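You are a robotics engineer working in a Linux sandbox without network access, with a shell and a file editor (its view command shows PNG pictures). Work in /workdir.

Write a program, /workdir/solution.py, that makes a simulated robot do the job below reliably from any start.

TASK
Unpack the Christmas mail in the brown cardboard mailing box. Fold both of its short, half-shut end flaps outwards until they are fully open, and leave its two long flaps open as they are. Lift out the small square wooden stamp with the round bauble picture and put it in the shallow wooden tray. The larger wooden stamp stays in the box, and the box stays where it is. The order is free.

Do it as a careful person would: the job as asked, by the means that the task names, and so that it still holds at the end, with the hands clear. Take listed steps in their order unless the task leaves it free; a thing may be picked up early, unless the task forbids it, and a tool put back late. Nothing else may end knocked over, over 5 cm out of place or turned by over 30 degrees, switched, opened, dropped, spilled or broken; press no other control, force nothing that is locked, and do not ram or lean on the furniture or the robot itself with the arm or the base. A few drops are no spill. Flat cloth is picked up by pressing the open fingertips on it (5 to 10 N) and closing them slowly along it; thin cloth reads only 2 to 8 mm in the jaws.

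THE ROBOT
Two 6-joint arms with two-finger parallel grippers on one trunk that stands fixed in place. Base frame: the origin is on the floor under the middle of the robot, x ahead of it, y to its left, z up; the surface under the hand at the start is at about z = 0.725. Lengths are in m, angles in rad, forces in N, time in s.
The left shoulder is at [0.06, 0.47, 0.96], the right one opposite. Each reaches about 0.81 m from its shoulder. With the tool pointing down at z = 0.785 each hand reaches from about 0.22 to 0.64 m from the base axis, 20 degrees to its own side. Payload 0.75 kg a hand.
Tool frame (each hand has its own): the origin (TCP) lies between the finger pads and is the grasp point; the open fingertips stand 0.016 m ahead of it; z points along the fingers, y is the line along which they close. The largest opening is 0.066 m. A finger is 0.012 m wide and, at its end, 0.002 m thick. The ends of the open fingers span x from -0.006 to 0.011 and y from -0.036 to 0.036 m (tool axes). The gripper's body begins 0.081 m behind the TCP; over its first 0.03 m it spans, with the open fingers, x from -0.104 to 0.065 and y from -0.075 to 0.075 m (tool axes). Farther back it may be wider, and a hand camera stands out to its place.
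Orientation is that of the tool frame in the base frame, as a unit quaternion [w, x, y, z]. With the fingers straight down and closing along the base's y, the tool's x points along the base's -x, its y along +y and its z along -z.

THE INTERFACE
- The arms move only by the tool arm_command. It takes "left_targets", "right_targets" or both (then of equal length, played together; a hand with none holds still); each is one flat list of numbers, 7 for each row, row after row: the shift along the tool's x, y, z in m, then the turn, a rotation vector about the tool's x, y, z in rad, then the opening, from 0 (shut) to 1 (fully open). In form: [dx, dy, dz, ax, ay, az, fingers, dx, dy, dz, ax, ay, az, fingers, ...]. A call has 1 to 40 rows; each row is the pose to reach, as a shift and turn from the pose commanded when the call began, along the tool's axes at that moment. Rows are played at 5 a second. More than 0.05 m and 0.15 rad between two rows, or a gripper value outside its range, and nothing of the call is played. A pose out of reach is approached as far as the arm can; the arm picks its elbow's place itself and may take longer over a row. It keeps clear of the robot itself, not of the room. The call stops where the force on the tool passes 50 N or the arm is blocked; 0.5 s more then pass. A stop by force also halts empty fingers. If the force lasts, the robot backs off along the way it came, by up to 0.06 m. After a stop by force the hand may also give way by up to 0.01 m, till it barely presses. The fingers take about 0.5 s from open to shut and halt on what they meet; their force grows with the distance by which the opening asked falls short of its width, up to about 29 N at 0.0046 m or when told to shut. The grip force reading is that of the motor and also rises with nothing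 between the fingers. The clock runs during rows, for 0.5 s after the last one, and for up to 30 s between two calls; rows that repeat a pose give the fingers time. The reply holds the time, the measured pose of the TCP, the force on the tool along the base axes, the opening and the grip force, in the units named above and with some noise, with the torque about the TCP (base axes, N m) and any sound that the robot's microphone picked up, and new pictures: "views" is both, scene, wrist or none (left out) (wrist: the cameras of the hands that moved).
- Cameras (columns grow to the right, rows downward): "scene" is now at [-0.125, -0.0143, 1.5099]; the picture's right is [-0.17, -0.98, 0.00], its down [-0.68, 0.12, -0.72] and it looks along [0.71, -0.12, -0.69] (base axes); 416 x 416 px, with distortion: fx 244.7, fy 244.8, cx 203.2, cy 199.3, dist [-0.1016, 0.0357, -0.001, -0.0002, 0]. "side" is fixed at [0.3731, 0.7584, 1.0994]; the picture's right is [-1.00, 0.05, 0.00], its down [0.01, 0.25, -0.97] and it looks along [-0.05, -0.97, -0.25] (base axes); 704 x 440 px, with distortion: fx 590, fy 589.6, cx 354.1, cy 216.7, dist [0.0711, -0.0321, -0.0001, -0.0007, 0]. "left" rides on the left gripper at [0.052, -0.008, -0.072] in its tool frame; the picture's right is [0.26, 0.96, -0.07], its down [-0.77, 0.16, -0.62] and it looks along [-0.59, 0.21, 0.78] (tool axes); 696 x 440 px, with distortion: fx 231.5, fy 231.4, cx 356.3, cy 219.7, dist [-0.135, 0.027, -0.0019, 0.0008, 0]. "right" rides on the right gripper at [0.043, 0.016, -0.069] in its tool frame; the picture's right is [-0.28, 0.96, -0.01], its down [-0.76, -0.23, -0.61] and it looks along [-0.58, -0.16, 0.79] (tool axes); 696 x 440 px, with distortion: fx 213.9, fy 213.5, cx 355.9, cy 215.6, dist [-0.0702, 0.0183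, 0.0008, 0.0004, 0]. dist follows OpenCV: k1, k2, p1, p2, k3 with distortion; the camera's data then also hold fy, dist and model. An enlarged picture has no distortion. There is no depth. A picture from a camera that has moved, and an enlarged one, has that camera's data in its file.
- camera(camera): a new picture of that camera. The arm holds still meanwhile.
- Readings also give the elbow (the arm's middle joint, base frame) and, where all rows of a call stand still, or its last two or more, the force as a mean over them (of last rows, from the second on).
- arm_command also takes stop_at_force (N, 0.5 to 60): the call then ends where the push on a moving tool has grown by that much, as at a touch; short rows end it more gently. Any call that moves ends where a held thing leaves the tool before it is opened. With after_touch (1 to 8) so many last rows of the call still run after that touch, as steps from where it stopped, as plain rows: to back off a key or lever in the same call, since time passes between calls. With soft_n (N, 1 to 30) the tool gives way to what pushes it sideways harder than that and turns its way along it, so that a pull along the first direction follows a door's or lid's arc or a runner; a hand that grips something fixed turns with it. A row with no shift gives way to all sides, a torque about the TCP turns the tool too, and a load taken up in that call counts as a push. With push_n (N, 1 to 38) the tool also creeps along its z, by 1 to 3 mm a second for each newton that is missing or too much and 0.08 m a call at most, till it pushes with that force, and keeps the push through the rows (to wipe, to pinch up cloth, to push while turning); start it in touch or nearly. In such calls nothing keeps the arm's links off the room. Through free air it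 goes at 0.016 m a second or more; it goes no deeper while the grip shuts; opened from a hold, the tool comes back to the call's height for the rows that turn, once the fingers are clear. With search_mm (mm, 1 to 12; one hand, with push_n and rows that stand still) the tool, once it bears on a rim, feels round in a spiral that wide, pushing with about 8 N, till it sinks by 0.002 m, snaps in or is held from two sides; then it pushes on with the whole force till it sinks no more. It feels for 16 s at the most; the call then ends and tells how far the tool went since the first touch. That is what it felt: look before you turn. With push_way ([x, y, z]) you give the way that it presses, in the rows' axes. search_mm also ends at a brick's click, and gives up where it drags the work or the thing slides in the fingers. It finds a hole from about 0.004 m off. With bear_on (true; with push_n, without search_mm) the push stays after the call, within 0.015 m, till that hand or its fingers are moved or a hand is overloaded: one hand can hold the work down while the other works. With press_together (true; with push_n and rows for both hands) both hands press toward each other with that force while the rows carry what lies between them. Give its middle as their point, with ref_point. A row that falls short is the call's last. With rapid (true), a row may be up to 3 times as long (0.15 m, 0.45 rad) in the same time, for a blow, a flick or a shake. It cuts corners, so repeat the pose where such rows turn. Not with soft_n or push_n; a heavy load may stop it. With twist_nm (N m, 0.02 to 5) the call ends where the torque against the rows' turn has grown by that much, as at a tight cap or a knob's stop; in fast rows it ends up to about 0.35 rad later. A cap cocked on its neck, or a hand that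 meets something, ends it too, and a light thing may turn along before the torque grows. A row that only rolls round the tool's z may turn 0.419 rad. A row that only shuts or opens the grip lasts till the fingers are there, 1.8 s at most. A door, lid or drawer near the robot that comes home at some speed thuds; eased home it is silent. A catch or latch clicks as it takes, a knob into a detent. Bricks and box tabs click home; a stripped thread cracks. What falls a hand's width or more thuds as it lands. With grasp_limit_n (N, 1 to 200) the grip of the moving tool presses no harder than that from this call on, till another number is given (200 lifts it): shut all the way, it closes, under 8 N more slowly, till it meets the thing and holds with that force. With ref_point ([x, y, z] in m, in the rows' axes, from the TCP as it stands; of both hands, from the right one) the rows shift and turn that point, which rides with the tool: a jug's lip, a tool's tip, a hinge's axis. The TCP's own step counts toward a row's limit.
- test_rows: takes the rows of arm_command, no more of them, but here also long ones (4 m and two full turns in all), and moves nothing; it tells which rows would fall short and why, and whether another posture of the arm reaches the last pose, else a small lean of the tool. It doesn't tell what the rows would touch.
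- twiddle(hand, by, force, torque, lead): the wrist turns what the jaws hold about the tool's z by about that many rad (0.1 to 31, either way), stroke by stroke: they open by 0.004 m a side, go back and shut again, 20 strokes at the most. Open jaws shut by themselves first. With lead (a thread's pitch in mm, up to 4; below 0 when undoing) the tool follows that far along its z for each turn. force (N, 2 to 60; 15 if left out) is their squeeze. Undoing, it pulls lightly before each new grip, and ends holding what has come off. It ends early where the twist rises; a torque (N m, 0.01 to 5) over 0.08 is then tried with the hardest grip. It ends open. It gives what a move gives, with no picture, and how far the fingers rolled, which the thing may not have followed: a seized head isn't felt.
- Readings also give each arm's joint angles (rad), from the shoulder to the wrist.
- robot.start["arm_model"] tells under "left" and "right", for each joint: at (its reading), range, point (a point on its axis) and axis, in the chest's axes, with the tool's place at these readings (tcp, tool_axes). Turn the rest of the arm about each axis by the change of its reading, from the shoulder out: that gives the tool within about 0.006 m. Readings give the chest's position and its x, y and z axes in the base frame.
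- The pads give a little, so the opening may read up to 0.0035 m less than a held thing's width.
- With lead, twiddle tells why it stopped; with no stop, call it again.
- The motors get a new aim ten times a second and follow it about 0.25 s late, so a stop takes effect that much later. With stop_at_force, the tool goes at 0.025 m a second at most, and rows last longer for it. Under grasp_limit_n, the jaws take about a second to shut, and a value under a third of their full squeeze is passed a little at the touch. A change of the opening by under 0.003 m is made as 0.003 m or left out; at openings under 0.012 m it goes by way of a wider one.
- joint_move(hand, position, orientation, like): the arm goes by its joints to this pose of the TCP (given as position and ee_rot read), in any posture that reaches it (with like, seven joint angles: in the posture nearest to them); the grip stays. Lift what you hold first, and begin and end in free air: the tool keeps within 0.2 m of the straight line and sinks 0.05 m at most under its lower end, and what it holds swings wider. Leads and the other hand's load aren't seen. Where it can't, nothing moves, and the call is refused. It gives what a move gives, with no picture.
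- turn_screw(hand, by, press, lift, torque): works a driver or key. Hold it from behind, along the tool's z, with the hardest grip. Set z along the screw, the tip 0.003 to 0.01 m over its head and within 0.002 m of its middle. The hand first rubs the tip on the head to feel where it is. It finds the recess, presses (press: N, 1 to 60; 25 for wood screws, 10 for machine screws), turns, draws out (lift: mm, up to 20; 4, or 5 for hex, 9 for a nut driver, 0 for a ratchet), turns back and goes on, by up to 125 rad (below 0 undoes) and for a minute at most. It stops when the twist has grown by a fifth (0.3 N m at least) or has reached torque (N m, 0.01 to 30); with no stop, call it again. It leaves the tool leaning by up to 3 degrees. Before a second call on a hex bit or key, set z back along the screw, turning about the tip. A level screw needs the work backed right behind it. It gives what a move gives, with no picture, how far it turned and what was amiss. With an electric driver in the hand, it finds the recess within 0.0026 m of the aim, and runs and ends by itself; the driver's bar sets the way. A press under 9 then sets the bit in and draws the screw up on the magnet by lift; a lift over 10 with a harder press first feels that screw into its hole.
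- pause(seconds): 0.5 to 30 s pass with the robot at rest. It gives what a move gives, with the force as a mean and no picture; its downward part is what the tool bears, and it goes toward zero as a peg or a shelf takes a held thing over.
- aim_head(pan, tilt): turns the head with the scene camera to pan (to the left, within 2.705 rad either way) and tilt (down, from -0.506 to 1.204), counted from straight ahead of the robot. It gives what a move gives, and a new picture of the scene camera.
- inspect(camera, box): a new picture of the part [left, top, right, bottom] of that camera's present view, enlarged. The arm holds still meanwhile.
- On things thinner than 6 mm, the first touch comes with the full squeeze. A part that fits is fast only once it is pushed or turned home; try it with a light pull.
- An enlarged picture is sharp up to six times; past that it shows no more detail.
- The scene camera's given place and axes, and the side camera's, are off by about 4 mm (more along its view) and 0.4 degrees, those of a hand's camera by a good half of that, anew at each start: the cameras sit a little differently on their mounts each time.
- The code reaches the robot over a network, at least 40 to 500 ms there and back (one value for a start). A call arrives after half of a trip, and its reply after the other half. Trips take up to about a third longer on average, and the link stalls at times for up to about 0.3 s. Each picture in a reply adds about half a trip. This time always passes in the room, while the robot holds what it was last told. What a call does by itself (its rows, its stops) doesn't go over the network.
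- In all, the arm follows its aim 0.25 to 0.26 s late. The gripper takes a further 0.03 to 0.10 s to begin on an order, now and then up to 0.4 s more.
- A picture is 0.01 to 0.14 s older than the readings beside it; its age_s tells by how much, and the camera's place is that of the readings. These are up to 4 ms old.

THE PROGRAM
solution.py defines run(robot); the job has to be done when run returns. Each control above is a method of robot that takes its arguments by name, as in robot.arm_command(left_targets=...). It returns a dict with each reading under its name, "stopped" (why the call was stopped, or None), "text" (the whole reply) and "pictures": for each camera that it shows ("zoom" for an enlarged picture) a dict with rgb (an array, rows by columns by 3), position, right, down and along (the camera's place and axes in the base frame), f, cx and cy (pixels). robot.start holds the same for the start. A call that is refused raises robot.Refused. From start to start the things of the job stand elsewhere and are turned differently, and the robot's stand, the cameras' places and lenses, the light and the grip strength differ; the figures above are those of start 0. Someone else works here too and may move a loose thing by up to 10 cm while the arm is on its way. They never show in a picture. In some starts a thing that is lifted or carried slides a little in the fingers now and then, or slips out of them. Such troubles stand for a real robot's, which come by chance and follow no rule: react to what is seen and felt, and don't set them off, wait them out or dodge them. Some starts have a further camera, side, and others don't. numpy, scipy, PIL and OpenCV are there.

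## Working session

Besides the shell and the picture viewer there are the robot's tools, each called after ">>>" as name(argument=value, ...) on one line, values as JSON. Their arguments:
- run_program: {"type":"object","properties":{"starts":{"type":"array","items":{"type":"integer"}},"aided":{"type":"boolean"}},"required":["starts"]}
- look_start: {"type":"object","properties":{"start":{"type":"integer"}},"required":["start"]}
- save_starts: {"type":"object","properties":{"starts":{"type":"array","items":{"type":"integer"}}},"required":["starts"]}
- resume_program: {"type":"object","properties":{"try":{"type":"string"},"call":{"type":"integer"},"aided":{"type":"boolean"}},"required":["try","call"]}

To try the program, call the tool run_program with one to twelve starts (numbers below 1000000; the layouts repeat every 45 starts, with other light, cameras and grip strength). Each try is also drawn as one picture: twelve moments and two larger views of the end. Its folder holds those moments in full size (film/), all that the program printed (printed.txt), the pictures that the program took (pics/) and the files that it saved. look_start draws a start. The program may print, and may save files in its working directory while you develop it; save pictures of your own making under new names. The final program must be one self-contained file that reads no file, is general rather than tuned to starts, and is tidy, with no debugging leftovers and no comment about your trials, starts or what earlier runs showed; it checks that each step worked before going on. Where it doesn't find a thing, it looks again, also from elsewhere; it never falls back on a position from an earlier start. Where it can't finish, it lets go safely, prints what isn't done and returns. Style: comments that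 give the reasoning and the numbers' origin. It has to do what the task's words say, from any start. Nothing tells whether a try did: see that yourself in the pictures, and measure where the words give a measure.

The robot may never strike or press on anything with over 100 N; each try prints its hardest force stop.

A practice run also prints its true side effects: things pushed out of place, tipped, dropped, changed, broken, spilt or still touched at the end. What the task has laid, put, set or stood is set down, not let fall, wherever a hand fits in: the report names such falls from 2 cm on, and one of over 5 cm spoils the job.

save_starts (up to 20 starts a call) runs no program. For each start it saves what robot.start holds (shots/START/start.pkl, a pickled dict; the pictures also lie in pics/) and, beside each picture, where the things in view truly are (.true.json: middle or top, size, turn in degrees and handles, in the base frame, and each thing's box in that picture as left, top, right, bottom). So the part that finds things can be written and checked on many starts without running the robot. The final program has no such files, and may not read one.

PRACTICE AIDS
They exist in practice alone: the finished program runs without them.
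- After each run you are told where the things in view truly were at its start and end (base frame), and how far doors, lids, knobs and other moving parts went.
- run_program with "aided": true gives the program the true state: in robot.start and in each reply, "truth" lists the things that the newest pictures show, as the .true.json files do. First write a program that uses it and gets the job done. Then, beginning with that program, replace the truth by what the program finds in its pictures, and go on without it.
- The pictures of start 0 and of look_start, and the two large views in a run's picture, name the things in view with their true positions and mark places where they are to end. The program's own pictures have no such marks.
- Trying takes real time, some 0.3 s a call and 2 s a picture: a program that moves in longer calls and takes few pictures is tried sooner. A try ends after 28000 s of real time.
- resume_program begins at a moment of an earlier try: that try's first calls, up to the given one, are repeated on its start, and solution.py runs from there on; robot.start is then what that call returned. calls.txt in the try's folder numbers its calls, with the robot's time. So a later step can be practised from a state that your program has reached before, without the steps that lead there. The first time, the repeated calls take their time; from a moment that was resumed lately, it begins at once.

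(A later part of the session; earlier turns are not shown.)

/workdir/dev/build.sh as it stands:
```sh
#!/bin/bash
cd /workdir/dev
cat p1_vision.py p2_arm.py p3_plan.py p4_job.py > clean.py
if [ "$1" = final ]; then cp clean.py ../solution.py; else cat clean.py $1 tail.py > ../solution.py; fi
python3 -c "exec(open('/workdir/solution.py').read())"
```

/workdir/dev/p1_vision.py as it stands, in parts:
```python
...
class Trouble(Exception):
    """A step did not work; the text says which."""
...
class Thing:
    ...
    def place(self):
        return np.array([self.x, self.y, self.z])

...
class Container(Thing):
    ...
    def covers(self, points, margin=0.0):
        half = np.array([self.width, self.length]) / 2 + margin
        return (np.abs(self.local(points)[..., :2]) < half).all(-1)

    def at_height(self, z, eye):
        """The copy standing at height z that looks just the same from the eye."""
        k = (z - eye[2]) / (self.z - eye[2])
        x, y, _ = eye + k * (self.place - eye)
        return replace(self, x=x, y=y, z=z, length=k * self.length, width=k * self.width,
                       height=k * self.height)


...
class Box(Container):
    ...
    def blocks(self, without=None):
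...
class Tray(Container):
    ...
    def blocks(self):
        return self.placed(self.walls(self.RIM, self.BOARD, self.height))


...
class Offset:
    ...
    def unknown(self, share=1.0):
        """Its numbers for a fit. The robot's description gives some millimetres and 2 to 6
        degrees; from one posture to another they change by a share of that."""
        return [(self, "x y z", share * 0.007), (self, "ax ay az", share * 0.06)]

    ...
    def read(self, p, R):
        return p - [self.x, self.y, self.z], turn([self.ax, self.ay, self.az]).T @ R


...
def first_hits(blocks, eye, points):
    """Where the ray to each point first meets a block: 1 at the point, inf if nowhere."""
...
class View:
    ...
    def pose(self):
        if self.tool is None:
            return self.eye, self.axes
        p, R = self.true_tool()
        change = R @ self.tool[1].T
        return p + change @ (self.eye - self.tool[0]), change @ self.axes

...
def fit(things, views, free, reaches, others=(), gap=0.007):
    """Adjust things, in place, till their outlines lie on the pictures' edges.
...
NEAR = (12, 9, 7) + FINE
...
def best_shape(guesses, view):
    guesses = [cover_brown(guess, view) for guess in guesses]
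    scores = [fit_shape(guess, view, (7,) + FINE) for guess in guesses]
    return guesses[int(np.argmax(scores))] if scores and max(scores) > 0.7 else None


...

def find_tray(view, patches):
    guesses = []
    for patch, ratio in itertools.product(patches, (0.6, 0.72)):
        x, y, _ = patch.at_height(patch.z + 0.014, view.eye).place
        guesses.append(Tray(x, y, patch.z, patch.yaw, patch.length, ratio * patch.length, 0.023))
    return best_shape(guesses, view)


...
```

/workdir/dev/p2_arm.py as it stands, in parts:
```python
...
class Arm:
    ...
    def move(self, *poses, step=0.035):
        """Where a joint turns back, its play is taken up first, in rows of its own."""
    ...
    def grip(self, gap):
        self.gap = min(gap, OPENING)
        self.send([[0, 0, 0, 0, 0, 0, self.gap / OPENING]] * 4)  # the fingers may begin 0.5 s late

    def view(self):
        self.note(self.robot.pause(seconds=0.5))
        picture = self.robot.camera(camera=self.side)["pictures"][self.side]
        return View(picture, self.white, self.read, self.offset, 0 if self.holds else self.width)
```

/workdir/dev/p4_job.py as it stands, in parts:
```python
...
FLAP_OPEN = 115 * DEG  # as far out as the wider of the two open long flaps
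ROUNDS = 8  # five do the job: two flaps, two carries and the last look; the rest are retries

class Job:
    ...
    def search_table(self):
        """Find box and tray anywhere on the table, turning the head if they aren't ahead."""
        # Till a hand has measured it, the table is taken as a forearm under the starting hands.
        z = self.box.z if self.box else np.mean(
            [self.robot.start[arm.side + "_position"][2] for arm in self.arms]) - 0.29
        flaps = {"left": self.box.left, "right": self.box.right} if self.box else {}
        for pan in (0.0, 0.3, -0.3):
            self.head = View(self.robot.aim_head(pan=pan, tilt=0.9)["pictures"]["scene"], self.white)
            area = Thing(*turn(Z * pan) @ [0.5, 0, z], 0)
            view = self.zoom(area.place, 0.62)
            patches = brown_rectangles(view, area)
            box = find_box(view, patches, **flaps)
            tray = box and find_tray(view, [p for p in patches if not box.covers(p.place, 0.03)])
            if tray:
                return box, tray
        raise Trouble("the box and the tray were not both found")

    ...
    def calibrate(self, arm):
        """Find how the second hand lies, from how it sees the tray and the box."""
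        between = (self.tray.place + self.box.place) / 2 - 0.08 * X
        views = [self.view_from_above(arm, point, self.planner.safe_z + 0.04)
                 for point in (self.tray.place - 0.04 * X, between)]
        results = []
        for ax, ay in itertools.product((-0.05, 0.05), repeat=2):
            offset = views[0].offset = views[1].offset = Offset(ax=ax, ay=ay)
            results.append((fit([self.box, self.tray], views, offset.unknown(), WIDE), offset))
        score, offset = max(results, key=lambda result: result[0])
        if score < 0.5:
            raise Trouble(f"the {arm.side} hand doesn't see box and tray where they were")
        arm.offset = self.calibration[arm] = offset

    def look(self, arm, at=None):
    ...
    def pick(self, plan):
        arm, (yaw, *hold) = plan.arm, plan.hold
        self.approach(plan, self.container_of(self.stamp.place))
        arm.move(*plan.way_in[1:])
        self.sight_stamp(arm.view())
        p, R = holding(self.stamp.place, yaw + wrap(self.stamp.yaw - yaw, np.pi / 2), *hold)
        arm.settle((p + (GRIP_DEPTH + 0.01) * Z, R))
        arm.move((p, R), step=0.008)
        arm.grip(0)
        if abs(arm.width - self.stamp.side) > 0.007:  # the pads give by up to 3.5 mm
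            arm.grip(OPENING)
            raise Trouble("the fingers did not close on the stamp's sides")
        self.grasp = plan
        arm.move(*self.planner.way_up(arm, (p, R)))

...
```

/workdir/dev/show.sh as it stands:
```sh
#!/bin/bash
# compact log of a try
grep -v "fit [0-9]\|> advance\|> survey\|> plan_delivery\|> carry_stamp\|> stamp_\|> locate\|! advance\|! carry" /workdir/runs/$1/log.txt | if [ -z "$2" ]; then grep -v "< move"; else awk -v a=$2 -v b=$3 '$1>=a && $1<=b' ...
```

View /workdir/dev/v.png

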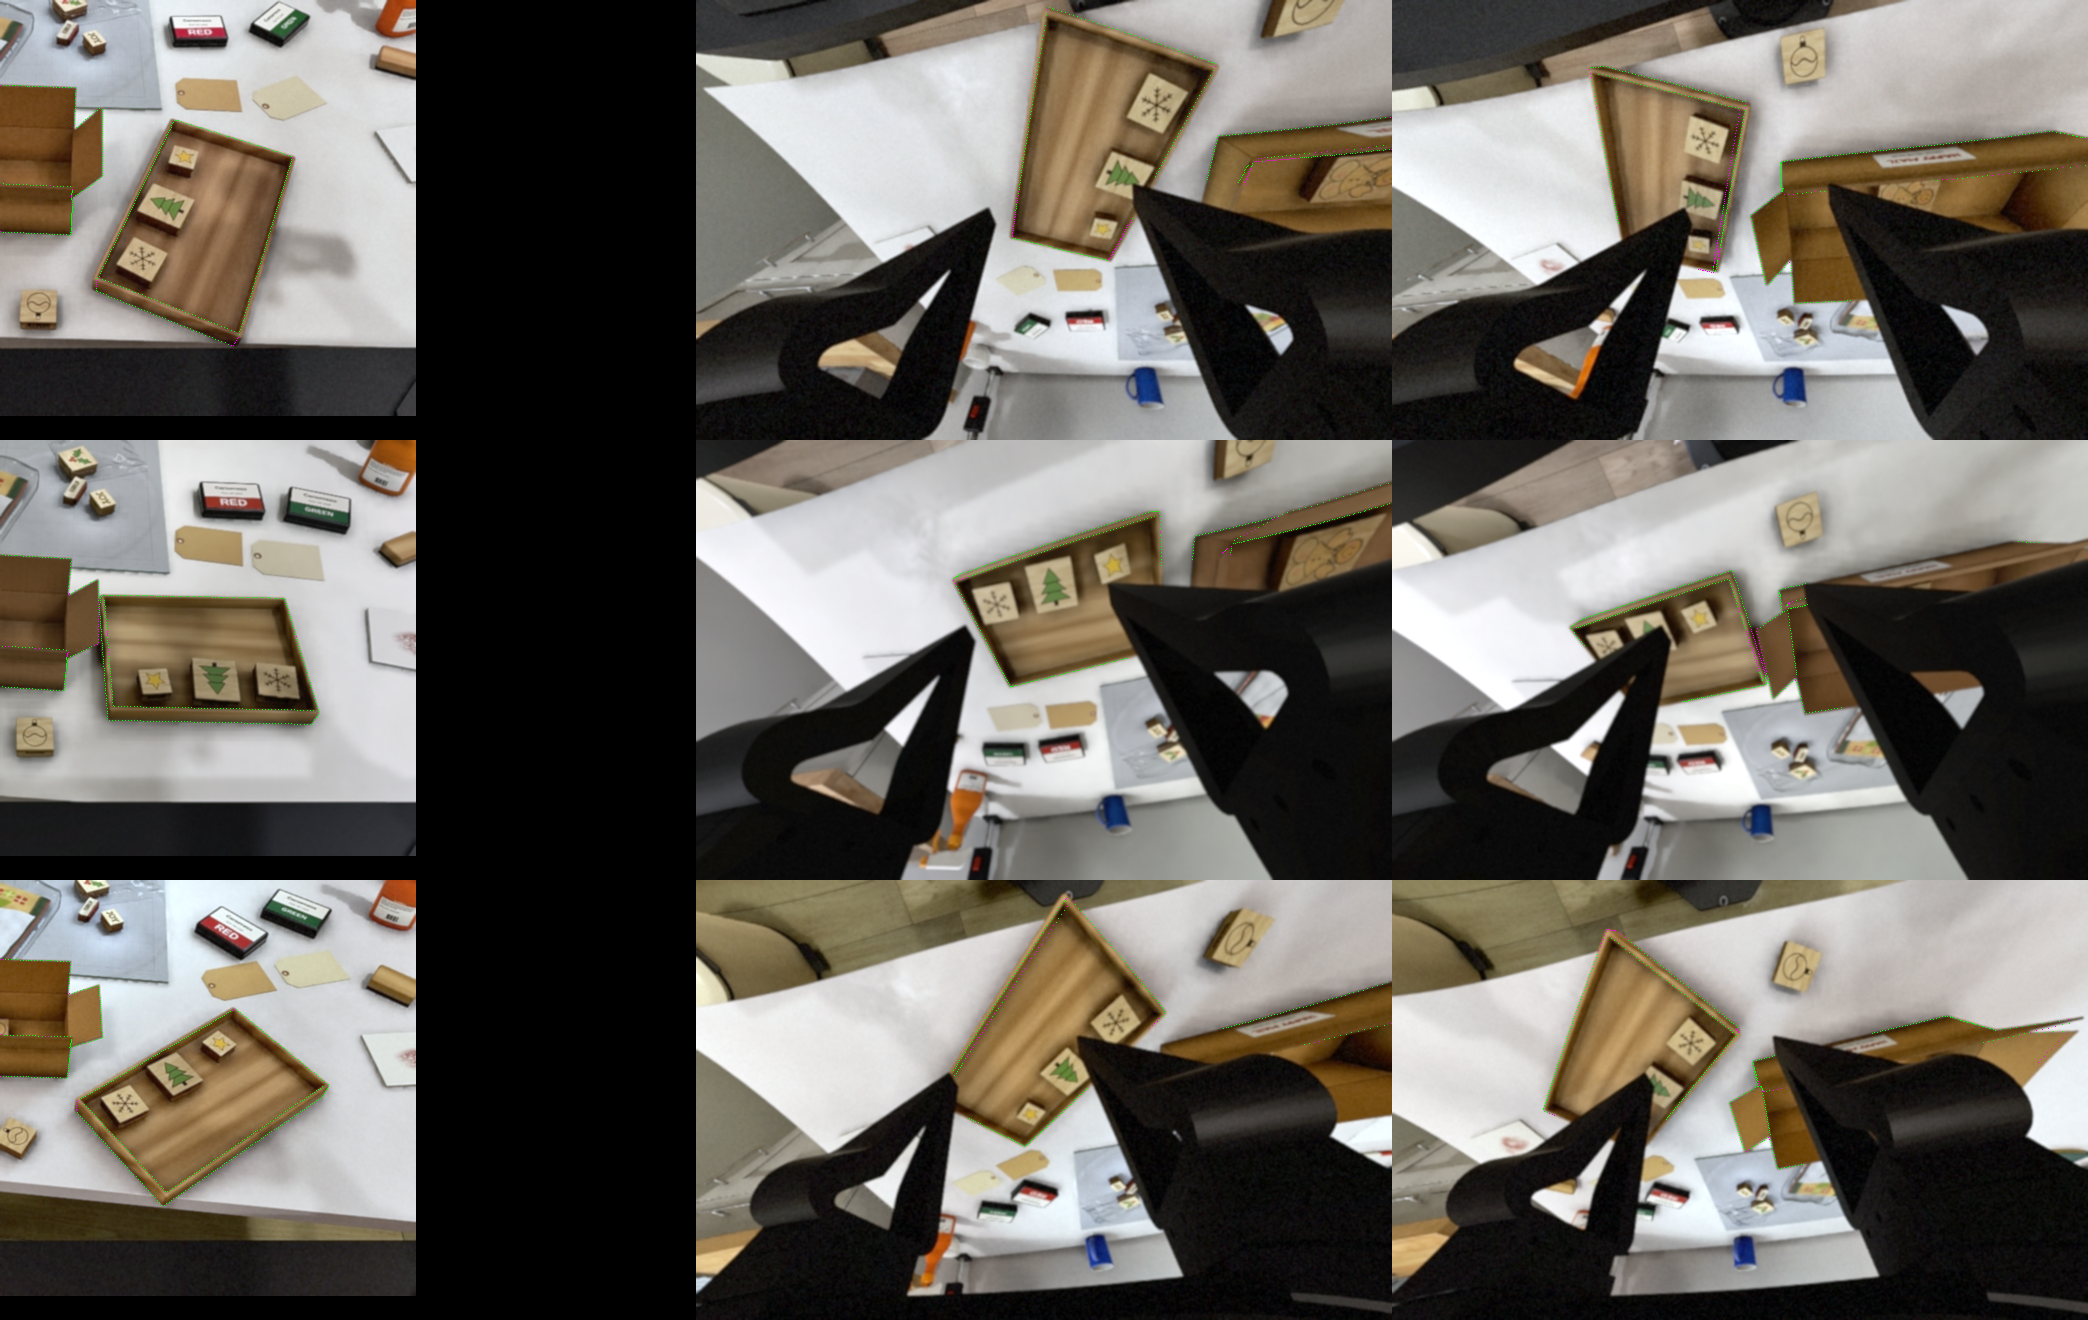

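```bash
cd /workdir/dev && python3 - <<'E'
import re
s=open('p4_job.py').read()
s=s.replace("""            tray = box and find_tray(view, [p for p in patches if not box.covers(p.place, 0.03)])
""","""            tray = box and find_tray(view, patches, box)
""")
s=s.replace("""        score, offset = max(results, key=lambda result: result[0])
        if score < 0.5:
            raise Trouble(f"the {arm.side} hand doesn't see box and tray where they were")
        arm.offset = self.calibration[arm] = offset
""","""        offset = views[0].offset = views[1].offset = max(results, key=lambda result: result[0])[1]
        # These views also tell the tray's height, which the head sees poorly.
        tray = replace(self.tray)
        free = [(tray, "x y length width height", 0.005), (tray, "z", 0.002), *offset.unknown()]
        free += [entry for view in views for entry in view.own_offset.unknown(0.15)]
        if fit([self.box, tray], [self.tray_view] + views, free, NEAR) < 0.6:
            raise Trouble(f"the {arm.side} hand doesn't see box and tray where they were")
        self.tray, arm.offset, self.calibration[arm] = tray, offset, offset
""")
s=s.replace("""        arm.move((p, R), step=0.008)
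        arm.grip(0)
""","""        arm.move((p, R), step=0.008)
        if arm.pose[0][2] > p[2] + 0.003:
            arm.move((p, R), step=0.008)
        arm.grip(0)
""")
s=s.replace("ROUNDS = 8 ","ROUNDS = 10 ")
open('p4_job.py','w').write(s)
s=open('p1_vision.py').read()
s=s.replace("""def find_tray(view, patches):
    guesses = []
    for patch, ratio in itertools.product(patches, (0.6, 0.72)):
        x, y, _ = patch.at_height(patch.z + 0.014, view.eye).place
        guesses.append(Tray(x, y, patch.z, patch.yaw, patch.length, ratio * patch.length, 0.023))
    return best_shape(guesses, view)
""","""def find_tray(view, patches, box):
    guesses = []
    for patch, ratio in itertools.product(patches, (0.6, 0.72)):
        if np.isinf(first_hits(box.blocks(), view.eye, patch.place[None])):  # not the box's own
            x, y, _ = patch.at_height(patch.z + 0.014, view.eye).place
            guesses.append(Tray(x, y, patch.z, patch.yaw, patch.length, ratio * patch.length, 0.025))
    return best_shape(guesses, view)
""")
open('p1_vision.py','w').write(s)
E
./build.sh; ./show.sh 011_start30 55 80; cat ../runs/011_start30/printed.txt
```

```text
 55 < move left [0.503 0.022 0.917] err [-1. 0. -7.] 2s
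 57 < stamp_in_box Stamp(0.543 0.064 0.757 y357.7 s0.0422) 8s
 57 < locate_stamp Stamp(0.543 0.064 0.757 y357.7 s0.0422) TRUE [0.54, 0.062, 0.746] [0.736, 0.757] [0.042, 0.042, 0.02] [-92.0, 0] 8s
 57 < plan_delivery plan(left 0.0178 [ 0.372 -0.001 0.735] z[ 0.104 0.18 -0.978] []) 1s
 57 > pick . plan(left 0.0075 [0.54 0.066 0.757] z[ 0.204 -0.111 -0.973] [ 3.101 -0.209 0. 0.105])
 58 < move left [0.54 0.066 0.887] err [ 2. -1. 8.] 6s
 60 < look . off(5 -2 5|1.0 -2.1 -0.1)box 0.90 tray 0.95 2s
 61 < move left [0.54 0.066 0.792] err [-1. 1. -1.] 3s
 63 < sight_stamp Stamp(0.544 0.066 0.756 y-1.5 s0.0419) TRUE [0.54, 0.062, 0.746] [0.736, 0.757] [0.042, 0.042, 0.02] [-92.0, 0] 0s
 64 < move left [0.541 0.067 0.782] err [ 1. -2. 1.] 1s
 65 < move left [0.541 0.067 0.756] err [-1. -0. 5.] 2s
 66 < grip left width 0.0413 at [0.541 0.068 0.759] 2s
 67 ! move Trouble('the left arm stopped: stopped in row 18 (left hand): the held thing left the tool; the commanded pose is now the measured one')
 67 ! pick Trouble('the left arm stopped: stopped in row 18 (left hand): the held thing left the tool; the commanded pose is now the measured one')
 68 < move left [0.538 0.067 0.887] err [ 1. -1. 6.] 2s
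 69 < grip left width 0.0659 at [0.539 0.067 0.893] 1s
 70 < move left [0.32 0.517 1.1 ] err [-5. -2. 1.] 5s
 72 < check_places True 0.91 0.96 box(0.544 0.062 0.712 y-2.1 0.288 0.110 0.064 L143 R156 F116 B99)tray(0.441 -0.259 y34.8 0.298 0.180 0.024) TRUE [137.9, 151.4] 2s
 74 < move left [0.506 0.102 0.917] err [ 1. 3. -6.] 4s
 77 < move left [0.503 0.022 0.917] err [-0. -0. -2.] 2s
 79 < stamp_in_box Stamp(0.539 0.063 0.763 y355.8 s0.0412) 9s
 79 < locate_stamp Stamp(0.539 0.063 0.763 y355.8 s0.0412) TRUE [0.538, 0.063, 0.746] [0.736, 0.757] [0.042, 0.042, 0.02] [-94.0, 0] 9s
 79 < plan_delivery plan(left 0.0178 [ 0.372 -0.001 0.735] z[ 0.104 0.18 -0.978] []) 0s
 79 > pick . plan(left 0.0066 [0.536 0.065 0.763] z[ 0.2 -0.117 -0.973] [ 3.069 -0.209 0. 0.105])
 80 < move left [0.536 0.065 0.887] err [-1. 0. 2.] 5s
Trying again: the left arm stopped: stopped in row 18 (left hand): the held thing left the tool; the commanded pose is now the measured one
Done: both end flaps are open and the bauble stamp lies in the tray.
```

>>> run_program(starts=[94,95,104,105,110,112,114,122,124,131,91,92], aided=true)

```text
start 94: the program ran to its end; ended at 295 s after 140 calls; force stops 0; side effects: none; picture: runs/012_start94/film.png
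truly, at the start (base frame, m): mailing box left flap middle [0.562, 0.273, 0.894], turned to 30.0 degrees (shut 0.0, open 112.0); mailing box right flap middle [0.526, -0.036, 0.894], turned to 30.0 degrees (shut 0.0, open 106.0); bauble stamp middle [0.544, 0.119, 0.843], turned -97.0 degrees; wooden stamp tray top [0.443, -0.216, 0.808], turned -8.0 degrees; snowflake stamp middle [0.346, -0.153, 0.821], turned -14.0 degrees; tree stamp middle [0.44, -0.166, 0.821], turned -12.0 degrees; mailing box front flap middle [0.462, 0.128, 0.912], turned to 116.0 degrees (shut 0.0, open 116.0); wooden stamp tray middle [0.443, -0.216, 0.817], turned -8.0 degrees; star stamp middle [0.534, -0.174, 0.821], turned -3.0 degrees; mailing box middle [0.544, 0.119, 0.842], turned -97.0 degrees; mailing box back flap middle [0.616, 0.11, 0.915], turned to 99.0 degrees (shut 0.0, open 99.0); gingerbread stamp middle [0.544, 0.119, 0.818], turned -97.0 degrees
truly, at the end (base frame, m): mailing box left flap middle [0.566, 0.314, 0.905], turned to 121.4 degrees (shut 0.0, open 112.0); mailing box right flap middle [0.52, -0.086, 0.9], turned to 135.4 degrees (shut 0.0, open 106.0); bauble stamp middle [0.447, -0.246, 0.821], turned -89.0 degrees; wooden stamp tray top [0.444, -0.216, 0.808], turned -8.0 degrees; ink mixing tile middle [0.577, -0.621, 0.805], turned -46.0 degrees; wooden stamp tray middle [0.444, -0.216, 0.817], turned -8.0 degrees; mailing box front flap middle [0.461, 0.126, 0.912], turned to 116.2 degrees (shut 0.0, open 116.0); snowflake stamp middle [0.346, -0.153, 0.821], turned -14.0 degrees
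truly, parts that move: mailing box left flap turns from 0 (shut) to 112 (open) degrees: 30 at the start, 30 to 121.4 on the way, 121.4 at the end; mailing box right flap turns from 0 (shut) to 106 (open) degrees: 30 at the start, 29.9 to 135.4 on the way, 135.4 at the end; mailing box front flap turns from 0 (shut) to 116 (open) degrees: 116 at the start, 116 to 116.2 on the way, 116.2 at the end; mailing box back flap turns from 0 (shut) to 99 (open) degrees: 99 at the start, 99 to 99.1 on the way, 99.1 at the end
Trying again: the left arm stopped: stopped in row 13 (left hand): the held thing left the tool; the commanded pose is now the measured one
Done: both end flaps are open and the bauble stamp lies in the tray.

start 95: the program ran to its end; ended at 265 s after 120 calls; force stops 0; side effects: none; picture: runs/012_start95/film.png
truly, at the start (base frame, m): mailing box left flap middle [0.55, 0.233, 0.79], turned to 30.0 degrees (shut 0.0, open 112.0); mailing box right flap middle [0.524, -0.019, 0.79], turned to 30.0 degrees (shut 0.0, open 106.0); bauble stamp middle [0.537, 0.107, 0.752], turned -96.0 degrees; wooden stamp tray top [0.498, -0.271, 0.721], turned 90.0 degrees; mailing box front flap middle [0.47, 0.114, 0.805], turned to 116.0 degrees (shut 0.0, open 116.0); mailing box back flap middle [0.596, 0.101, 0.808], turned to 99.0 degrees (shut 0.0, open 99.0); star stamp middle [0.443, -0.192, 0.732], turned 95.0 degrees; mailing box middle [0.537, 0.107, 0.748], turned -96.0 degrees; gingerbread stamp middle [0.537, 0.107, 0.73], turned -96.0 degrees; tree stamp middle [0.448, -0.281, 0.732], turned 86.0 degrees; wooden stamp tray middle [0.498, -0.271, 0.729], turned 90.0 degrees; snowflake stamp middle [0.449, -0.37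, 0.732], turned 84.0 degrees
truly, at the end (base frame, m): mailing box left flap middle [0.554, 0.27, 0.797], turned to 130.0 degrees (shut 0.0, open 112.0); mailing box right flap middle [0.52, -0.057, 0.797], turned to 129.7 degrees (shut 0.0, open 106.0); bauble stamp middle [0.54, -0.211, 0.732], turned -91.0 degrees; wooden stamp tray top [0.498, -0.271, 0.721], turned 90.0 degrees; snowflake stamp middle [0.449, -0.37, 0.732], turned 84.0 degrees
truly, parts that move: mailing box left flap turns from 0 (shut) to 112 (open) degrees: 30 at the start, 30 to 130 on the way, 130 at the end; mailing box right flap turns from 0 (shut) to 106 (open) degrees: 30 at the start, 30 to 129.7 on the way, 129.7 at the end; mailing box front flap turns from 0 (shut) to 116 (open) degrees: 116 at the start, 116 to 116.1 on the way, 116.1 at the end; mailing box back flap turns from 0 (shut) to 99 (open) degrees: 99 at the start, 99 to 99 on the way, 99 at the end
Trying again: a pose is out of the left arm's reach
Done: both end flaps are open and the bauble stamp lies in the tray.

start 104: the program ran to its end; ended at 446 s after 208 calls; force stops 0; side effects: mail box was pushed out of place; picture: runs/012_start104/film.png
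truly, at the start (base frame, m): mailing box left flap middle [0.504, 0.254, 0.891], turned to 30.0 degrees (shut 0.0, open 112.0); mailing box right flap middle [0.551, -0.031, 0.891], turned to 30.0 degrees (shut 0.0, open 106.0); bauble stamp middle [0.528, 0.112, 0.851], turned -81.0 degrees; wooden stamp tray top [0.485, -0.284, 0.813], turned 114.0 degrees; mailing box front flap middle [0.452, 0.099, 0.908], turned to 116.0 degrees (shut 0.0, open 116.0); star stamp middle [0.397, -0.225, 0.826], turned 119.0 degrees; postal scale tare button middle [0.563, 0.813, 0.827], slid to -0.0 (shut 0.0, open 0.002); mailing box middle [0.528, 0.112, 0.844], turned -81.0 degrees; gingerbread stamp middle [0.528, 0.112, 0.824], turned -81.0 degrees; mailing box back flap middle [0.595, 0.123, 0.911], turned to 99.0 degrees (shut 0.0, open 99.0); tree stamp middle [0.443, -0.315, 0.826], turned 110.0 degrees; wooden stamp tray middle [0.485, -0.284, 0.822], turned 114.0 degrees; postal scale middle [0.65, 0.878, 0.817], turned -86.0 degrees
truly, at the end (base frame, m): mailing box left flap middle [0.432, 0.634, 0.906], turned to 90.4 degrees (shut 0.0, open 112.0); mailing box right flap middle [0.494, 0.326, 0.891], turned to 29.7 degrees (shut 0.0, open 106.0); bauble stamp middle [0.466, 0.463, 0.851], turned -79.0 degrees; wooden stamp tray top [0.485, -0.284, 0.813], turned 114.0 degrees; mailing box back flap middle [0.532, 0.481, 0.911], turned to 99.0 degrees (shut 0.0, open 99.0); mailing box front flap middle [0.39, 0.453, 0.908], turned to 116.1 degrees (shut 0.0, open 116.0); mailing box middle [0.465, 0.468, 0.844], turned -79.0 degrees; gingerbread stamp middle [0.466, 0.463, 0.824], turned -79.0 degrees; postal scale tare button middle [0.563, 0.813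, 0.827], slid to -0.0 (shut 0.0, open 0.002); snowflake stamp middle [0.485, -0.408, 0.826], turned 108.0 degrees; postal scale middle [0.65, 0.878, 0.817], turned -86.0 degrees; tree stamp middle [0.443, -0.315, 0.826], turned 110.0 degrees; white chipboard tag middle [0.767, 0.525, 0.808], turned -44.0 degrees; wooden stamp tray middle [0.485, -0.284, 0.822], turned 114.0 degrees; star stamp middle [0.397, -0.225, 0.826], turned 119.0 degrees; embossing press lever middle [0.853, 0.724, 0.931], turned to -0.0 degrees (shut 0.0, open 23.0)
truly, parts that move: mailing box left flap turns from 0 (shut) to 112 (open) degrees: 30 at the start, 30 to 90.4 on the way, 90.4 at the end; mailing box right flap turns from 0 (shut) to 106 (open) degrees: 30 at the start, 29.7 to 30 on the way, 29.7 at the end; mailing box front flap turns from 0 (shut) to 116 (open) degrees: 116 at the start, 116 to 116.1 on the way, 116.1 at the end; postal scale tare button slides from 0 (shut) to 2 (open) mm: -0 at the start, -0 to -0 on the way, -0 at the end; mailing box back flap turns from 0 (shut) to 99 (open) degrees: 99 at the start, 99 to 99 on the way, 99 at the end; embossing press lever turns from 0 (shut) to 23 (open) degrees: -0 at the start, -0 to -0 on the way, -0 at the end
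Not done: the left flap, the right flap, the stamp

start 105: the program ran to its end; ended at 237 s after 113 calls; force stops 0; side effects: none; picture: runs/012_start105/film.png
truly, at the start (base frame, m): mailing box left flap middle [0.402, 0.338, 0.816], turned to 30.0 degrees (shut 0.0, open 112.0); mailing box right flap middle [0.445, 0.066, 0.816], turned to 30.0 degrees (shut 0.0, open 106.0); bauble stamp middle [0.424, 0.202, 0.771], turned -81.0 degrees; wooden stamp tray top [0.443, -0.158, 0.735], turned 162.0 degrees; mailing box front flap middle [0.351, 0.19, 0.833], turned to 116.0 degrees (shut 0.0, open 116.0); star stamp middle [0.354, -0.182, 0.748], turned 167.0 degrees; mailing box back flap middle [0.488, 0.212, 0.835], turned to 99.0 degrees (shut 0.0, open 99.0); wooden stamp tray middle [0.443, -0.158, 0.743], turned 162.0 degrees; tree stamp middle [0.438, -0.204, 0.748], turned 158.0 degrees; mailing box middle [0.424, 0.202, 0.768], turned -81.0 degrees; gingerbread stamp middle [0.424, 0.202, 0.746], turned -81.0 degrees; snowflake stamp middle [0.521, -0.231, 0.748], turned 155.0 degrees
truly, at the end (base frame, m): mailing box left flap middle [0.395, 0.378, 0.824], turned to 129.5 degrees (shut 0.0, open 112.0); mailing box right flap middle [0.452, 0.025, 0.824], turned to 129.2 degrees (shut 0.0, open 106.0); bauble stamp middle [0.482, -0.135, 0.748], turned 178.0 degrees; wooden stamp tray top [0.443, -0.158, 0.735], turned 162.0 degrees; mailing box front flap middle [0.351, 0.19, 0.833], turned to 116.1 degrees (shut 0.0, open 116.0); mailing box back flap middle [0.488, 0.212, 0.835], turned to 99.0 degrees (shut 0.0, open 99.0); ink mixing tile middle [0.553, -0.425, 0.733], turned -79.0 degrees
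truly, parts that move: mailing box left flap turns from 0 (shut) to 112 (open) degrees: 30 at the start, 30 to 129.5 on the way, 129.5 at the end; mailing box right flap turns from 0 (shut) to 106 (open) degrees: 30 at the start, 29.9 to 129.2 on the way, 129.2 at the end; mailing box front flap turns from 0 (shut) to 116 (open) degrees: 116 at the start, 116 to 116.1 on the way, 116.1 at the end; mailing box back flap turns from 0 (shut) to 99 (open) degrees: 99 at the start, 99 to 99 on the way, 99 at the end
Done: both end flaps are open and the bauble stamp lies in the tray.

start 110: the program ran to its end; ended at 354 s after 147 calls; force stops 0; side effects: none; picture: runs/012_start110/film.png
truly, at the start (base frame, m): mailing box left flap middle [0.524, 0.226, 0.873], turned to 30.0 degrees (shut 0.0, open 112.0); mailing box right flap middle [0.498, -0.081, 0.873], turned to 30.0 degrees (shut 0.0, open 106.0); bauble stamp middle [0.511, 0.073, 0.827], turned -95.0 degrees; wooden stamp tray top [0.398, -0.291, 0.792], turned 77.0 degrees; star stamp middle [0.363, -0.198, 0.805], turned 82.0 degrees; mailing box front flap middle [0.429, 0.08, 0.891], turned to 116.0 degrees (shut 0.0, open 116.0); tree stamp middle [0.347, -0.29, 0.805], turned 73.0 degrees; wooden stamp tray middle [0.398, -0.291, 0.801], turned 77.0 degrees; mailing box back flap middle [0.583, 0.067, 0.894], turned to 99.0 degrees (shut 0.0, open 99.0); mailing box middle [0.511, 0.073, 0.823], turned -95.0 degrees; gingerbread stamp middle [0.511, 0.073, 0.802], turned -95.0 degrees; snowflake stamp middle [0.325, -0.38, 0.805], turned 70.0 degrees; postal scale tare button middle [0.657, 0.756, 0.806], slid to -0.0 (shut 0.0, open 0.002)
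truly, at the end (base frame, m): mailing box left flap middle [0.527, 0.234, 0.883], turned to 123.7 degrees (shut 0.0, open 112.0); mailing box right flap middle [0.49, -0.161, 0.882], turned to 127.0 degrees (shut 0.0, open 106.0); bauble stamp middle [0.448, -0.317, 0.805], turned 179.0 degrees; wooden stamp tray top [0.398, -0.291, 0.792], turned 77.0 degrees; snowflake stamp middle [0.326, -0.38, 0.805], turned 70.0 degrees; ink mixing tile middle [0.519, -0.612, 0.789], turned -58.0 degrees; tree stamp middle [0.347, -0.29, 0.805], turned 73.0 degrees; wooden stamp tray middle [0.398, -0.291, 0.801], turned 77.0 degrees
truly, parts that move: mailing box left flap turns from 0 (shut) to 112 (open) degrees: 30 at the start, 30 to 123.7 on the way, 123.7 at the end; mailing box right flap turns from 0 (shut) to 106 (open) degrees: 30 at the start, 30 to 127 on the way, 127 at the end; mailing box front flap turns from 0 (shut) to 116 (open) degrees: 116 at the start, 116 to 116 on the way, 116 at the end; mailing box back flap turns from 0 (shut) to 99 (open) degrees: 99 at the start, 99 to 99 on the way, 99 at the end; postal scale tare button slides from 0 (shut) to 2 (open) mm: -0 at the start, -0 to -0 on the way, -0 at the end
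Trying again: the box or the tray is not seen clearly
Trying again: the box or the tray is not seen clearly
Trying again: the box or the tray is not seen clearly
Done: both end flaps are open and the bauble stamp lies in the tray.

start 112: the program ran to its end; ended at 290 s after 117 calls; force stops 0; side effects: none; picture: runs/012_start112/film.png
truly, at the start (base frame, m): mailing box left flap middle [0.517, 0.266, 0.877], turned to 30.0 degrees (shut 0.0, open 112.0); mailing box right flap middle [0.547, -0.025, 0.877], turned to 30.0 degrees (shut 0.0, open 106.0); bauble stamp middle [0.532, 0.12, 0.832], turned -84.0 degrees; wooden stamp tray top [0.474, -0.373, 0.796], turned -81.0 degrees; mailing box front flap middle [0.455, 0.112, 0.894], turned to 116.0 degrees (shut 0.0, open 116.0); postal scale tare button middle [0.538, 0.819, 0.81], slid to -0.0 (shut 0.0, open 0.002); snowflake stamp middle [0.504, -0.254, 0.808], turned -87.0 degrees; mailing box middle [0.532, 0.12, 0.828], turned -84.0 degrees; mailing box back flap middle [0.6, 0.127, 0.897], turned to 99.0 degrees (shut 0.0, open 99.0); gingerbread stamp middle [0.532, 0.12, 0.807], turned -84.0 degrees; postal scale middle [0.621, 0.887, 0.799], turned -84.0 degrees
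truly, at the end (base frame, m): mailing box left flap middle [0.512, 0.308, 0.886], turned to 126.1 degrees (shut 0.0, open 112.0); mailing box right flap middle [0.552, -0.069, 0.885], turned to 129.9 degrees (shut 0.0, open 106.0); bauble stamp middle [0.449, -0.435, 0.808], turned 2.0 degrees; wooden stamp tray top [0.474, -0.373, 0.796], turned -81.0 degrees; wooden stamp tray middle [0.474, -0.373, 0.804], turned -81.0 degrees; star stamp middle [0.542, -0.454, 0.808], turned -76.0 degrees; tree stamp middle [0.521, -0.354, 0.808], turned -85.0 degrees; snowflake stamp middle [0.504, -0.254, 0.808], turned -87.0 degrees
truly, parts that move: mailing box left flap turns from 0 (shut) to 112 (open) degrees: 30 at the start, 30 to 126.1 on the way, 126.1 at the end; mailing box right flap turns from 0 (shut) to 106 (open) degrees: 30 at the start, 29.9 to 129.9 on the way, 129.9 at the end; mailing box front flap turns from 0 (shut) to 116 (open) degrees: 116 at the start, 116 to 116.1 on the way, 116.1 at the end; postal scale tare button slides from 0 (shut) to 2 (open) mm: -0 at the start, -0 to -0 on the way, -0 at the end; mailing box back flap turns from 0 (shut) to 99 (open) degrees: 99 at the start, 99 to 99 on the way, 99 at the end
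Done: both end flaps are open and the bauble stamp lies in the tray.

start 114: the program ran to its end; ended at 274 s after 110 calls; force stops 0; side effects: none; picture: runs/012_start114/film.png
truly, at the start (base frame, m): mailing box left flap middle [0.547, 0.258, 0.893], turned to 30.0 degrees (shut 0.0, open 112.0); mailing box right flap middle [0.509, -0.051, 0.893], turned to 30.0 degrees (shut 0.0, open 106.0); bauble stamp middle [0.528, 0.104, 0.85], turned -97.0 degrees; wooden stamp tray top [0.521, -0.315, 0.814], turned 97.0 degrees; mailing box front flap middle [0.446, 0.113, 0.91], turned to 116.0 degrees (shut 0.0, open 116.0); star stamp middle [0.449, -0.235, 0.827], turned 102.0 degrees; mailing box back flap middle [0.601, 0.095, 0.913], turned to 99.0 degrees (shut 0.0, open 99.0); mailing box middle [0.528, 0.104, 0.844], turned -97.0 degrees; gingerbread stamp middle [0.528, 0.104, 0.824], turned -97.0 degrees; tree stamp middle [0.467, -0.333, 0.827], turned 93.0 degrees; wooden stamp tray middle [0.521, -0.315, 0.823], turned 97.0 degrees; snowflake stamp middle [0.48, -0.431, 0.827], turned 91.0 degrees
truly, at the end (base frame, m): mailing box left flap middle [0.552, 0.301, 0.903], turned to 121.7 degrees (shut 0.0, open 112.0); mailing box right flap middle [0.504, -0.097, 0.901], turned to 130.1 degrees (shut 0.0, open 106.0); bauble stamp middle [0.58, -0.336, 0.827], turned -90.0 degrees; wooden stamp tray top [0.521, -0.314, 0.814], turned 97.0 degrees; snowflake stamp middle [0.48, -0.431, 0.827], turned 91.0 degrees; tree stamp middle [0.468, -0.333, 0.827], turned 93.0 degrees; ink mixing tile middle [0.565, -0.625, 0.811], turned -82.0 degrees; wooden stamp tray middle [0.521, -0.314, 0.823], turned 97.0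 degrees; star stamp middle [0.449, -0.235, 0.827], turned 102.0 degrees
truly, parts that move: mailing box left flap turns from 0 (shut) to 112 (open) degrees: 30 at the start, 30 to 121.7 on the way, 121.7 at the end; mailing box right flap turns from 0 (shut) to 106 (open) degrees: 30 at the start, 29.9 to 130.1 on the way, 130.1 at the end; mailing box front flap turns from 0 (shut) to 116 (open) degrees: 116 at the start, 116 to 116.2 on the way, 116.2 at the end; mailing box back flap turns from 0 (shut) to 99 (open) degrees: 99 at the start, 99 to 99.1 on the way, 99.1 at the end
Done: both end flaps are open and the bauble stamp lies in the tray.

start 122: the program ran to its end; ended at 279 s after 130 calls; force stops 0; side effects: none; picture: runs/012_start122/film.png
truly, at the start (base frame, m): mailing box left flap middle [0.506, 0.246, 0.902], turned to 30.0 degrees (shut 0.0, open 112.0); mailing box right flap middle [0.528, -0.04, 0.902], turned to 30.0 degrees (shut 0.0, open 106.0); bauble stamp middle [0.517, 0.103, 0.857], turned -86.0 degrees; wooden stamp tray top [0.533, -0.302, 0.823], turned -96.0 degrees; mailing box front flap middle [0.441, 0.098, 0.919], turned to 116.0 degrees (shut 0.0, open 116.0); mailing box back flap middle [0.584, 0.108, 0.922], turned to 99.0 degrees (shut 0.0, open 99.0); mailing box middle [0.517, 0.103, 0.854], turned -86.0 degrees; gingerbread stamp middle [0.517, 0.103, 0.833], turned -86.0 degrees; snowflake stamp middle [0.593, -0.209, 0.835], turned -103.0 degrees; wooden stamp tray middle [0.533, -0.302, 0.832], turned -96.0 degrees
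truly, at the end (base frame, m): mailing box left flap middle [0.503, 0.283, 0.913], turned to 115.0 degrees (shut 0.0, open 112.0); mailing box right flap middle [0.531, -0.084, 0.908], turned to 135.0 degrees (shut 0.0, open 106.0); bauble stamp middle [0.498, -0.352, 0.835], turned -88.0 degrees; wooden stamp tray top [0.533, -0.302, 0.823], turned -96.0 degrees; star stamp middle [0.579, -0.387, 0.835], turned -91.0 degrees; wooden stamp tray middle [0.533, -0.302, 0.832], turned -96.0 degrees; ink mixing tile middle [0.647, -0.567, 0.821], turned -135.0 degrees; tree stamp middle [0.584, -0.298, 0.835], turned -100.0 degrees
truly, parts that move: mailing box left flap turns from 0 (shut) to 112 (open) degrees: 30 at the start, 30 to 115 on the way, 115 at the end; mailing box right flap turns from 0 (shut) to 106 (open) degrees: 30 at the start, 29.9 to 135 on the way, 135 at the end; mailing box front flap turns from 0 (shut) to 116 (open) degrees: 116 at the start, 116 to 116.1 on the way, 116.1 at the end; mailing box back flap turns from 0 (shut) to 99 (open) degrees: 99 at the start, 99 to 99 on the way, 99 at the end
Trying again: a pose is out of the left arm's reach
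Trying again: a pose is out of the right arm's reach
Done: both end flaps are open and the bauble stamp lies in the tray.

start 124: the program ran to its end; ended at 283 s after 113 calls; force stops 0; side effects: none; picture: runs/012_start124/film.png
truly, at the start (base frame, m): mailing box left flap middle [0.457, 0.296, 0.874], turned to 30.0 degrees (shut 0.0, open 112.0); mailing box right flap middle [0.44, -0.008, 0.874], turned to 30.0 degrees (shut 0.0, open 106.0); bauble stamp middle [0.448, 0.144, 0.825], turned -93.0 degrees; wooden stamp tray top [0.388, -0.213, 0.788], turned -25.0 degrees; snowflake stamp middle [0.311, -0.123, 0.801], turned -32.0 degrees; tree stamp middle [0.399, -0.164, 0.801], turned -29.0 degrees; wooden stamp tray middle [0.388, -0.213, 0.796], turned -25.0 degrees; mailing box front flap middle [0.368, 0.149, 0.892], turned to 116.0 degrees (shut 0.0, open 116.0); star stamp middle [0.489, -0.201, 0.801], turned -20.0 degrees; mailing box back flap middle [0.52, 0.14, 0.895], turned to 99.0 degrees (shut 0.0, open 99.0); mailing box middle [0.448, 0.144, 0.822], turned -93.0 degrees; gingerbread stamp middle [0.448, 0.144, 0.799], turned -93.0 degrees; white wrapping paper middle [0.719, 0.177, 0.804]; brown chipboard tag middle [0.658, -0.27, 0.783], turned -94.0 degrees; paper gift bag middle [0.732, 0.173, 0.796]; large cellophane bag middle [0.733, 0.151, 0.802]
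truly, at the end (base frame, m): mailing box left flap middle [0.46, 0.343, 0.88], turned to 135.6 degrees (shut 0.0, open 112.0); mailing box right flap middle [0.437, -0.06, 0.874], turned to 149.5 degrees (shut 0.0, open 106.0); bauble stamp middle [0.369, -0.231, 0.801], turned 2.0 degrees; wooden stamp tray top [0.388, -0.212, 0.788], turned -25.0 degrees; ink mixing tile middle [0.528, -0.611, 0.786], turned -80.0 degrees; mailing box front flap middle [0.368, 0.148, 0.892], turned to 116.0 degrees (shut 0.0, open 116.0); wooden stamp tray middle [0.388, -0.212, 0.796], turned -25.0 degrees
truly, parts that move: mailing box left flap turns from 0 (shut) to 112 (open) degrees: 30 at the start, 30 to 135.6 on the way, 135.6 at the end; mailing box right flap turns from 0 (shut) to 106 (open) degrees: 30 at the start, 30 to 149.5 on the way, 149.5 at the end; mailing box front flap turns from 0 (shut) to 116 (open) degrees: 116 at the start, 116 to 116 on the way, 116 at the end; mailing box back flap turns from 0 (shut) to 99 (open) degrees: 99 at the start, 99 to 99 on the way, 99 at the end
Done: both end flaps are open and the bauble stamp lies in the tray.

start 131: the program ran to its end; ended at 292 s after 134 calls; force stops 0; side effects: none; picture: runs/012_start131/film.png
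truly, at the start (base frame, m): mailing box left flap middle [0.473, 0.238, 0.888], turned to 30.0 degrees (shut 0.0, open 112.0); mailing box right flap middle [0.438, -0.038, 0.888], turned to 30.0 degrees (shut 0.0, open 106.0); bauble stamp middle [0.456, 0.1, 0.835], turned -97.0 degrees; wooden stamp tray top [0.429, -0.335, 0.802], turned 89.0 degrees; mailing box front flap middle [0.382, 0.109, 0.904], turned to 116.0 degrees (shut 0.0, open 116.0); mailing box back flap middle [0.52, 0.092, 0.907], turned to 99.0 degrees (shut 0.0, open 99.0); mailing box middle [0.456, 0.1, 0.836], turned -97.0 degrees; gingerbread stamp middle [0.456, 0.1, 0.811], turned -97.0 degrees; star stamp middle [0.375, -0.255, 0.814], turned 94.0 degrees; tree stamp middle [0.379, -0.344, 0.814], turned 85.0 degrees; wooden stamp tray middle [0.429, -0.335, 0.811], turned 89.0 degrees; snowflake stamp middle [0.377, -0.433, 0.814], turned 82.0 degrees; white wrapping paper middle [0.723, 0.121, 0.818]
truly, at the end (base frame, m): mailing box left flap middle [0.478, 0.276, 0.897], turned to 123.3 degrees (shut 0.0, open 112.0); mailing box right flap middle [0.433, -0.077, 0.896], turned to 125.8 degrees (shut 0.0, open 106.0); bauble stamp middle [0.484, -0.352, 0.814], turned -90.0 degrees; wooden stamp tray top [0.429, -0.335, 0.802], turned 89.0 degrees; snowflake stamp middle [0.377, -0.433, 0.814], turned 82.0 degrees; tree stamp middle [0.379, -0.344, 0.814], turned 85.0 degrees; wooden stamp tray middle [0.429, -0.335, 0.811], turned 89.0 degrees; ink mixing tile middle [0.53, -0.641, 0.799], turned -65.0 degrees; star stamp middle [0.376, -0.255, 0.814], turned 94.0 degrees
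truly, parts that move: mailing box left flap turns from 0 (shut) to 112 (open) degrees: 30 at the start, 30 to 123.3 on the way, 123.3 at the end; mailing box right flap turns from 0 (shut) to 106 (open) degrees: 30 at the start, 30 to 125.8 on the way, 125.8 at the end; mailing box front flap turns from 0 (shut) to 116 (open) degrees: 116 at the start, 116 to 116.1 on the way, 116.1 at the end; mailing box back flap turns from 0 (shut) to 99 (open) degrees: 99 at the start, 99 to 99 on the way, 99 at the end
Trying again: the right hand doesn't see box and tray where they were
Trying again: the right hand doesn't see box and tray where they were
Done: both end flaps are open and the bauble stamp lies in the tray.

start 91: the program ran to its end; ended at 257 s after 113 calls; force stops 0; side effects: none; picture: runs/012_start91/film.png
truly, at the start (base frame, m): mailing box left flap middle [0.488, 0.229, 0.791], turned to 30.0 degrees (shut 0.0, open 112.0); mailing box right flap middle [0.499, -0.022, 0.791], turned to 30.0 degrees (shut 0.0, open 106.0); bauble stamp middle [0.494, 0.104, 0.747], turned -88.0 degrees; wooden stamp tray top [0.447, -0.315, 0.716], turned 88.0 degrees; mailing box front flap middle [0.427, 0.101, 0.806], turned to 116.0 degrees (shut 0.0, open 116.0); star stamp middle [0.399, -0.244, 0.727], turned 93.0 degrees; tree stamp middle [0.401, -0.322, 0.727], turned 84.0 degrees; mailing box back flap middle [0.552, 0.106, 0.809], turned to 99.0 degrees (shut 0.0, open 99.0); wooden stamp tray middle [0.447, -0.315, 0.724], turned 88.0 degrees; mailing box middle [0.494, 0.104, 0.746], turned -88.0 degrees; gingerbread stamp middle [0.494, 0.104, 0.725], turned -88.0 degrees; snowflake stamp middle [0.398, -0.399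, 0.727], turned 81.0 degrees
truly, at the end (base frame, m): mailing box left flap middle [0.487, 0.264, 0.799], turned to 126.7 degrees (shut 0.0, open 112.0); mailing box right flap middle [0.501, -0.058, 0.799], turned to 123.8 degrees (shut 0.0, open 106.0); bauble stamp middle [0.497, -0.318, 0.727], turned -89.0 degrees; wooden stamp tray top [0.448, -0.315, 0.716], turned 88.0 degrees; snowflake stamp middle [0.398, -0.399, 0.727], turned 81.0 degrees; tree stamp middle [0.401, -0.321, 0.727], turned 84.0 degrees; wooden stamp tray middle [0.448, -0.315, 0.724], turned 88.0 degrees
truly, parts that move: mailing box left flap turns from 0 (shut) to 112 (open) degrees: 30 at the start, 30 to 126.7 on the way, 126.7 at the end; mailing box right flap turns from 0 (shut) to 106 (open) degrees: 30 at the start, 30 to 123.8 on the way, 123.8 at the end; mailing box front flap turns from 0 (shut) to 116 (open) degrees: 116 at the start, 116 to 116 on the way, 116 at the end; mailing box back flap turns from 0 (shut) to 99 (open) degrees: 99 at the start, 99 to 99 on the way, 99 at the end
Done: both end flaps are open and the bauble stamp lies in the tray.

start 92: the program ran to its end; ended at 241 s after 114 calls; force stops 0; side effects: none; picture: runs/012_start92/film.png
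truly, at the start (base frame, m): mailing box left flap middle [0.456, 0.295, 0.796], turned to 30.0 degrees (shut 0.0, open 112.0); mailing box right flap middle [0.457, 0.021, 0.796], turned to 30.0 degrees (shut 0.0, open 106.0); bauble stamp middle [0.457, 0.158, 0.756], turned -90.0 degrees; wooden stamp tray top [0.372, -0.229, 0.724], turned 86.0 degrees; mailing box front flap middle [0.384, 0.158, 0.812], turned to 116.0 degrees (shut 0.0, open 116.0); mailing box back flap middle [0.521, 0.158, 0.814], turned to 99.0 degrees (shut 0.0, open 99.0); mailing box middle [0.457, 0.158, 0.752], turned -90.0 degrees; gingerbread stamp middle [0.457, 0.158, 0.734], turned -90.0 degrees; star stamp middle [0.321, -0.15, 0.736], turned 91.0 degrees; tree stamp middle [0.32, -0.235, 0.736], turned 82.0 degrees; wooden stamp tray middle [0.372, -0.229, 0.732], turned 86.0 degrees; white wrapping paper middle [0.704, 0.185, 0.738]; paper gift bag middle [0.717, 0.182, 0.731]; large cellophane bag middle [0.719, 0.161, 0.737]; snowflake stamp middle [0.315, -0.32, 0.736], turned 80.0 degrees; white chipboard tag middle [0.71, 0.576, 0.72], turned -15.0 degrees
truly, at the end (base frame, m): mailing box left flap middle [0.456, 0.333, 0.805], turned to 121.4 degrees (shut 0.0, open 112.0); mailing box right flap middle [0.457, -0.019, 0.804], turned to 125.9 degrees (shut 0.0, open 106.0); bauble stamp middle [0.427, -0.242, 0.736], turned -90.0 degrees; wooden stamp tray top [0.373, -0.229, 0.724], turned 86.0 degrees; snowflake stamp middle [0.315, -0.319, 0.736], turned 80.0 degrees; ink mixing tile middle [0.548, -0.517, 0.722], turned -65.0 degrees
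truly, parts that move: mailing box left flap turns from 0 (shut) to 112 (open) degrees: 30 at the start, 30 to 121.4 on the way, 121.4 at the end; mailing box right flap turns from 0 (shut) to 106 (open) degrees: 30 at the start, 30 to 125.9 on the way, 125.9 at the end; mailing box front flap turns from 0 (shut) to 116 (open) degrees: 116 at the start, 116 to 116 on the way, 116 at the end; mailing box back flap turns from 0 (shut) to 99 (open) degrees: 99 at the start, 99 to 99 on the way, 99 at the end
Done: both end flaps are open and the bauble stamp lies in the tray.
```

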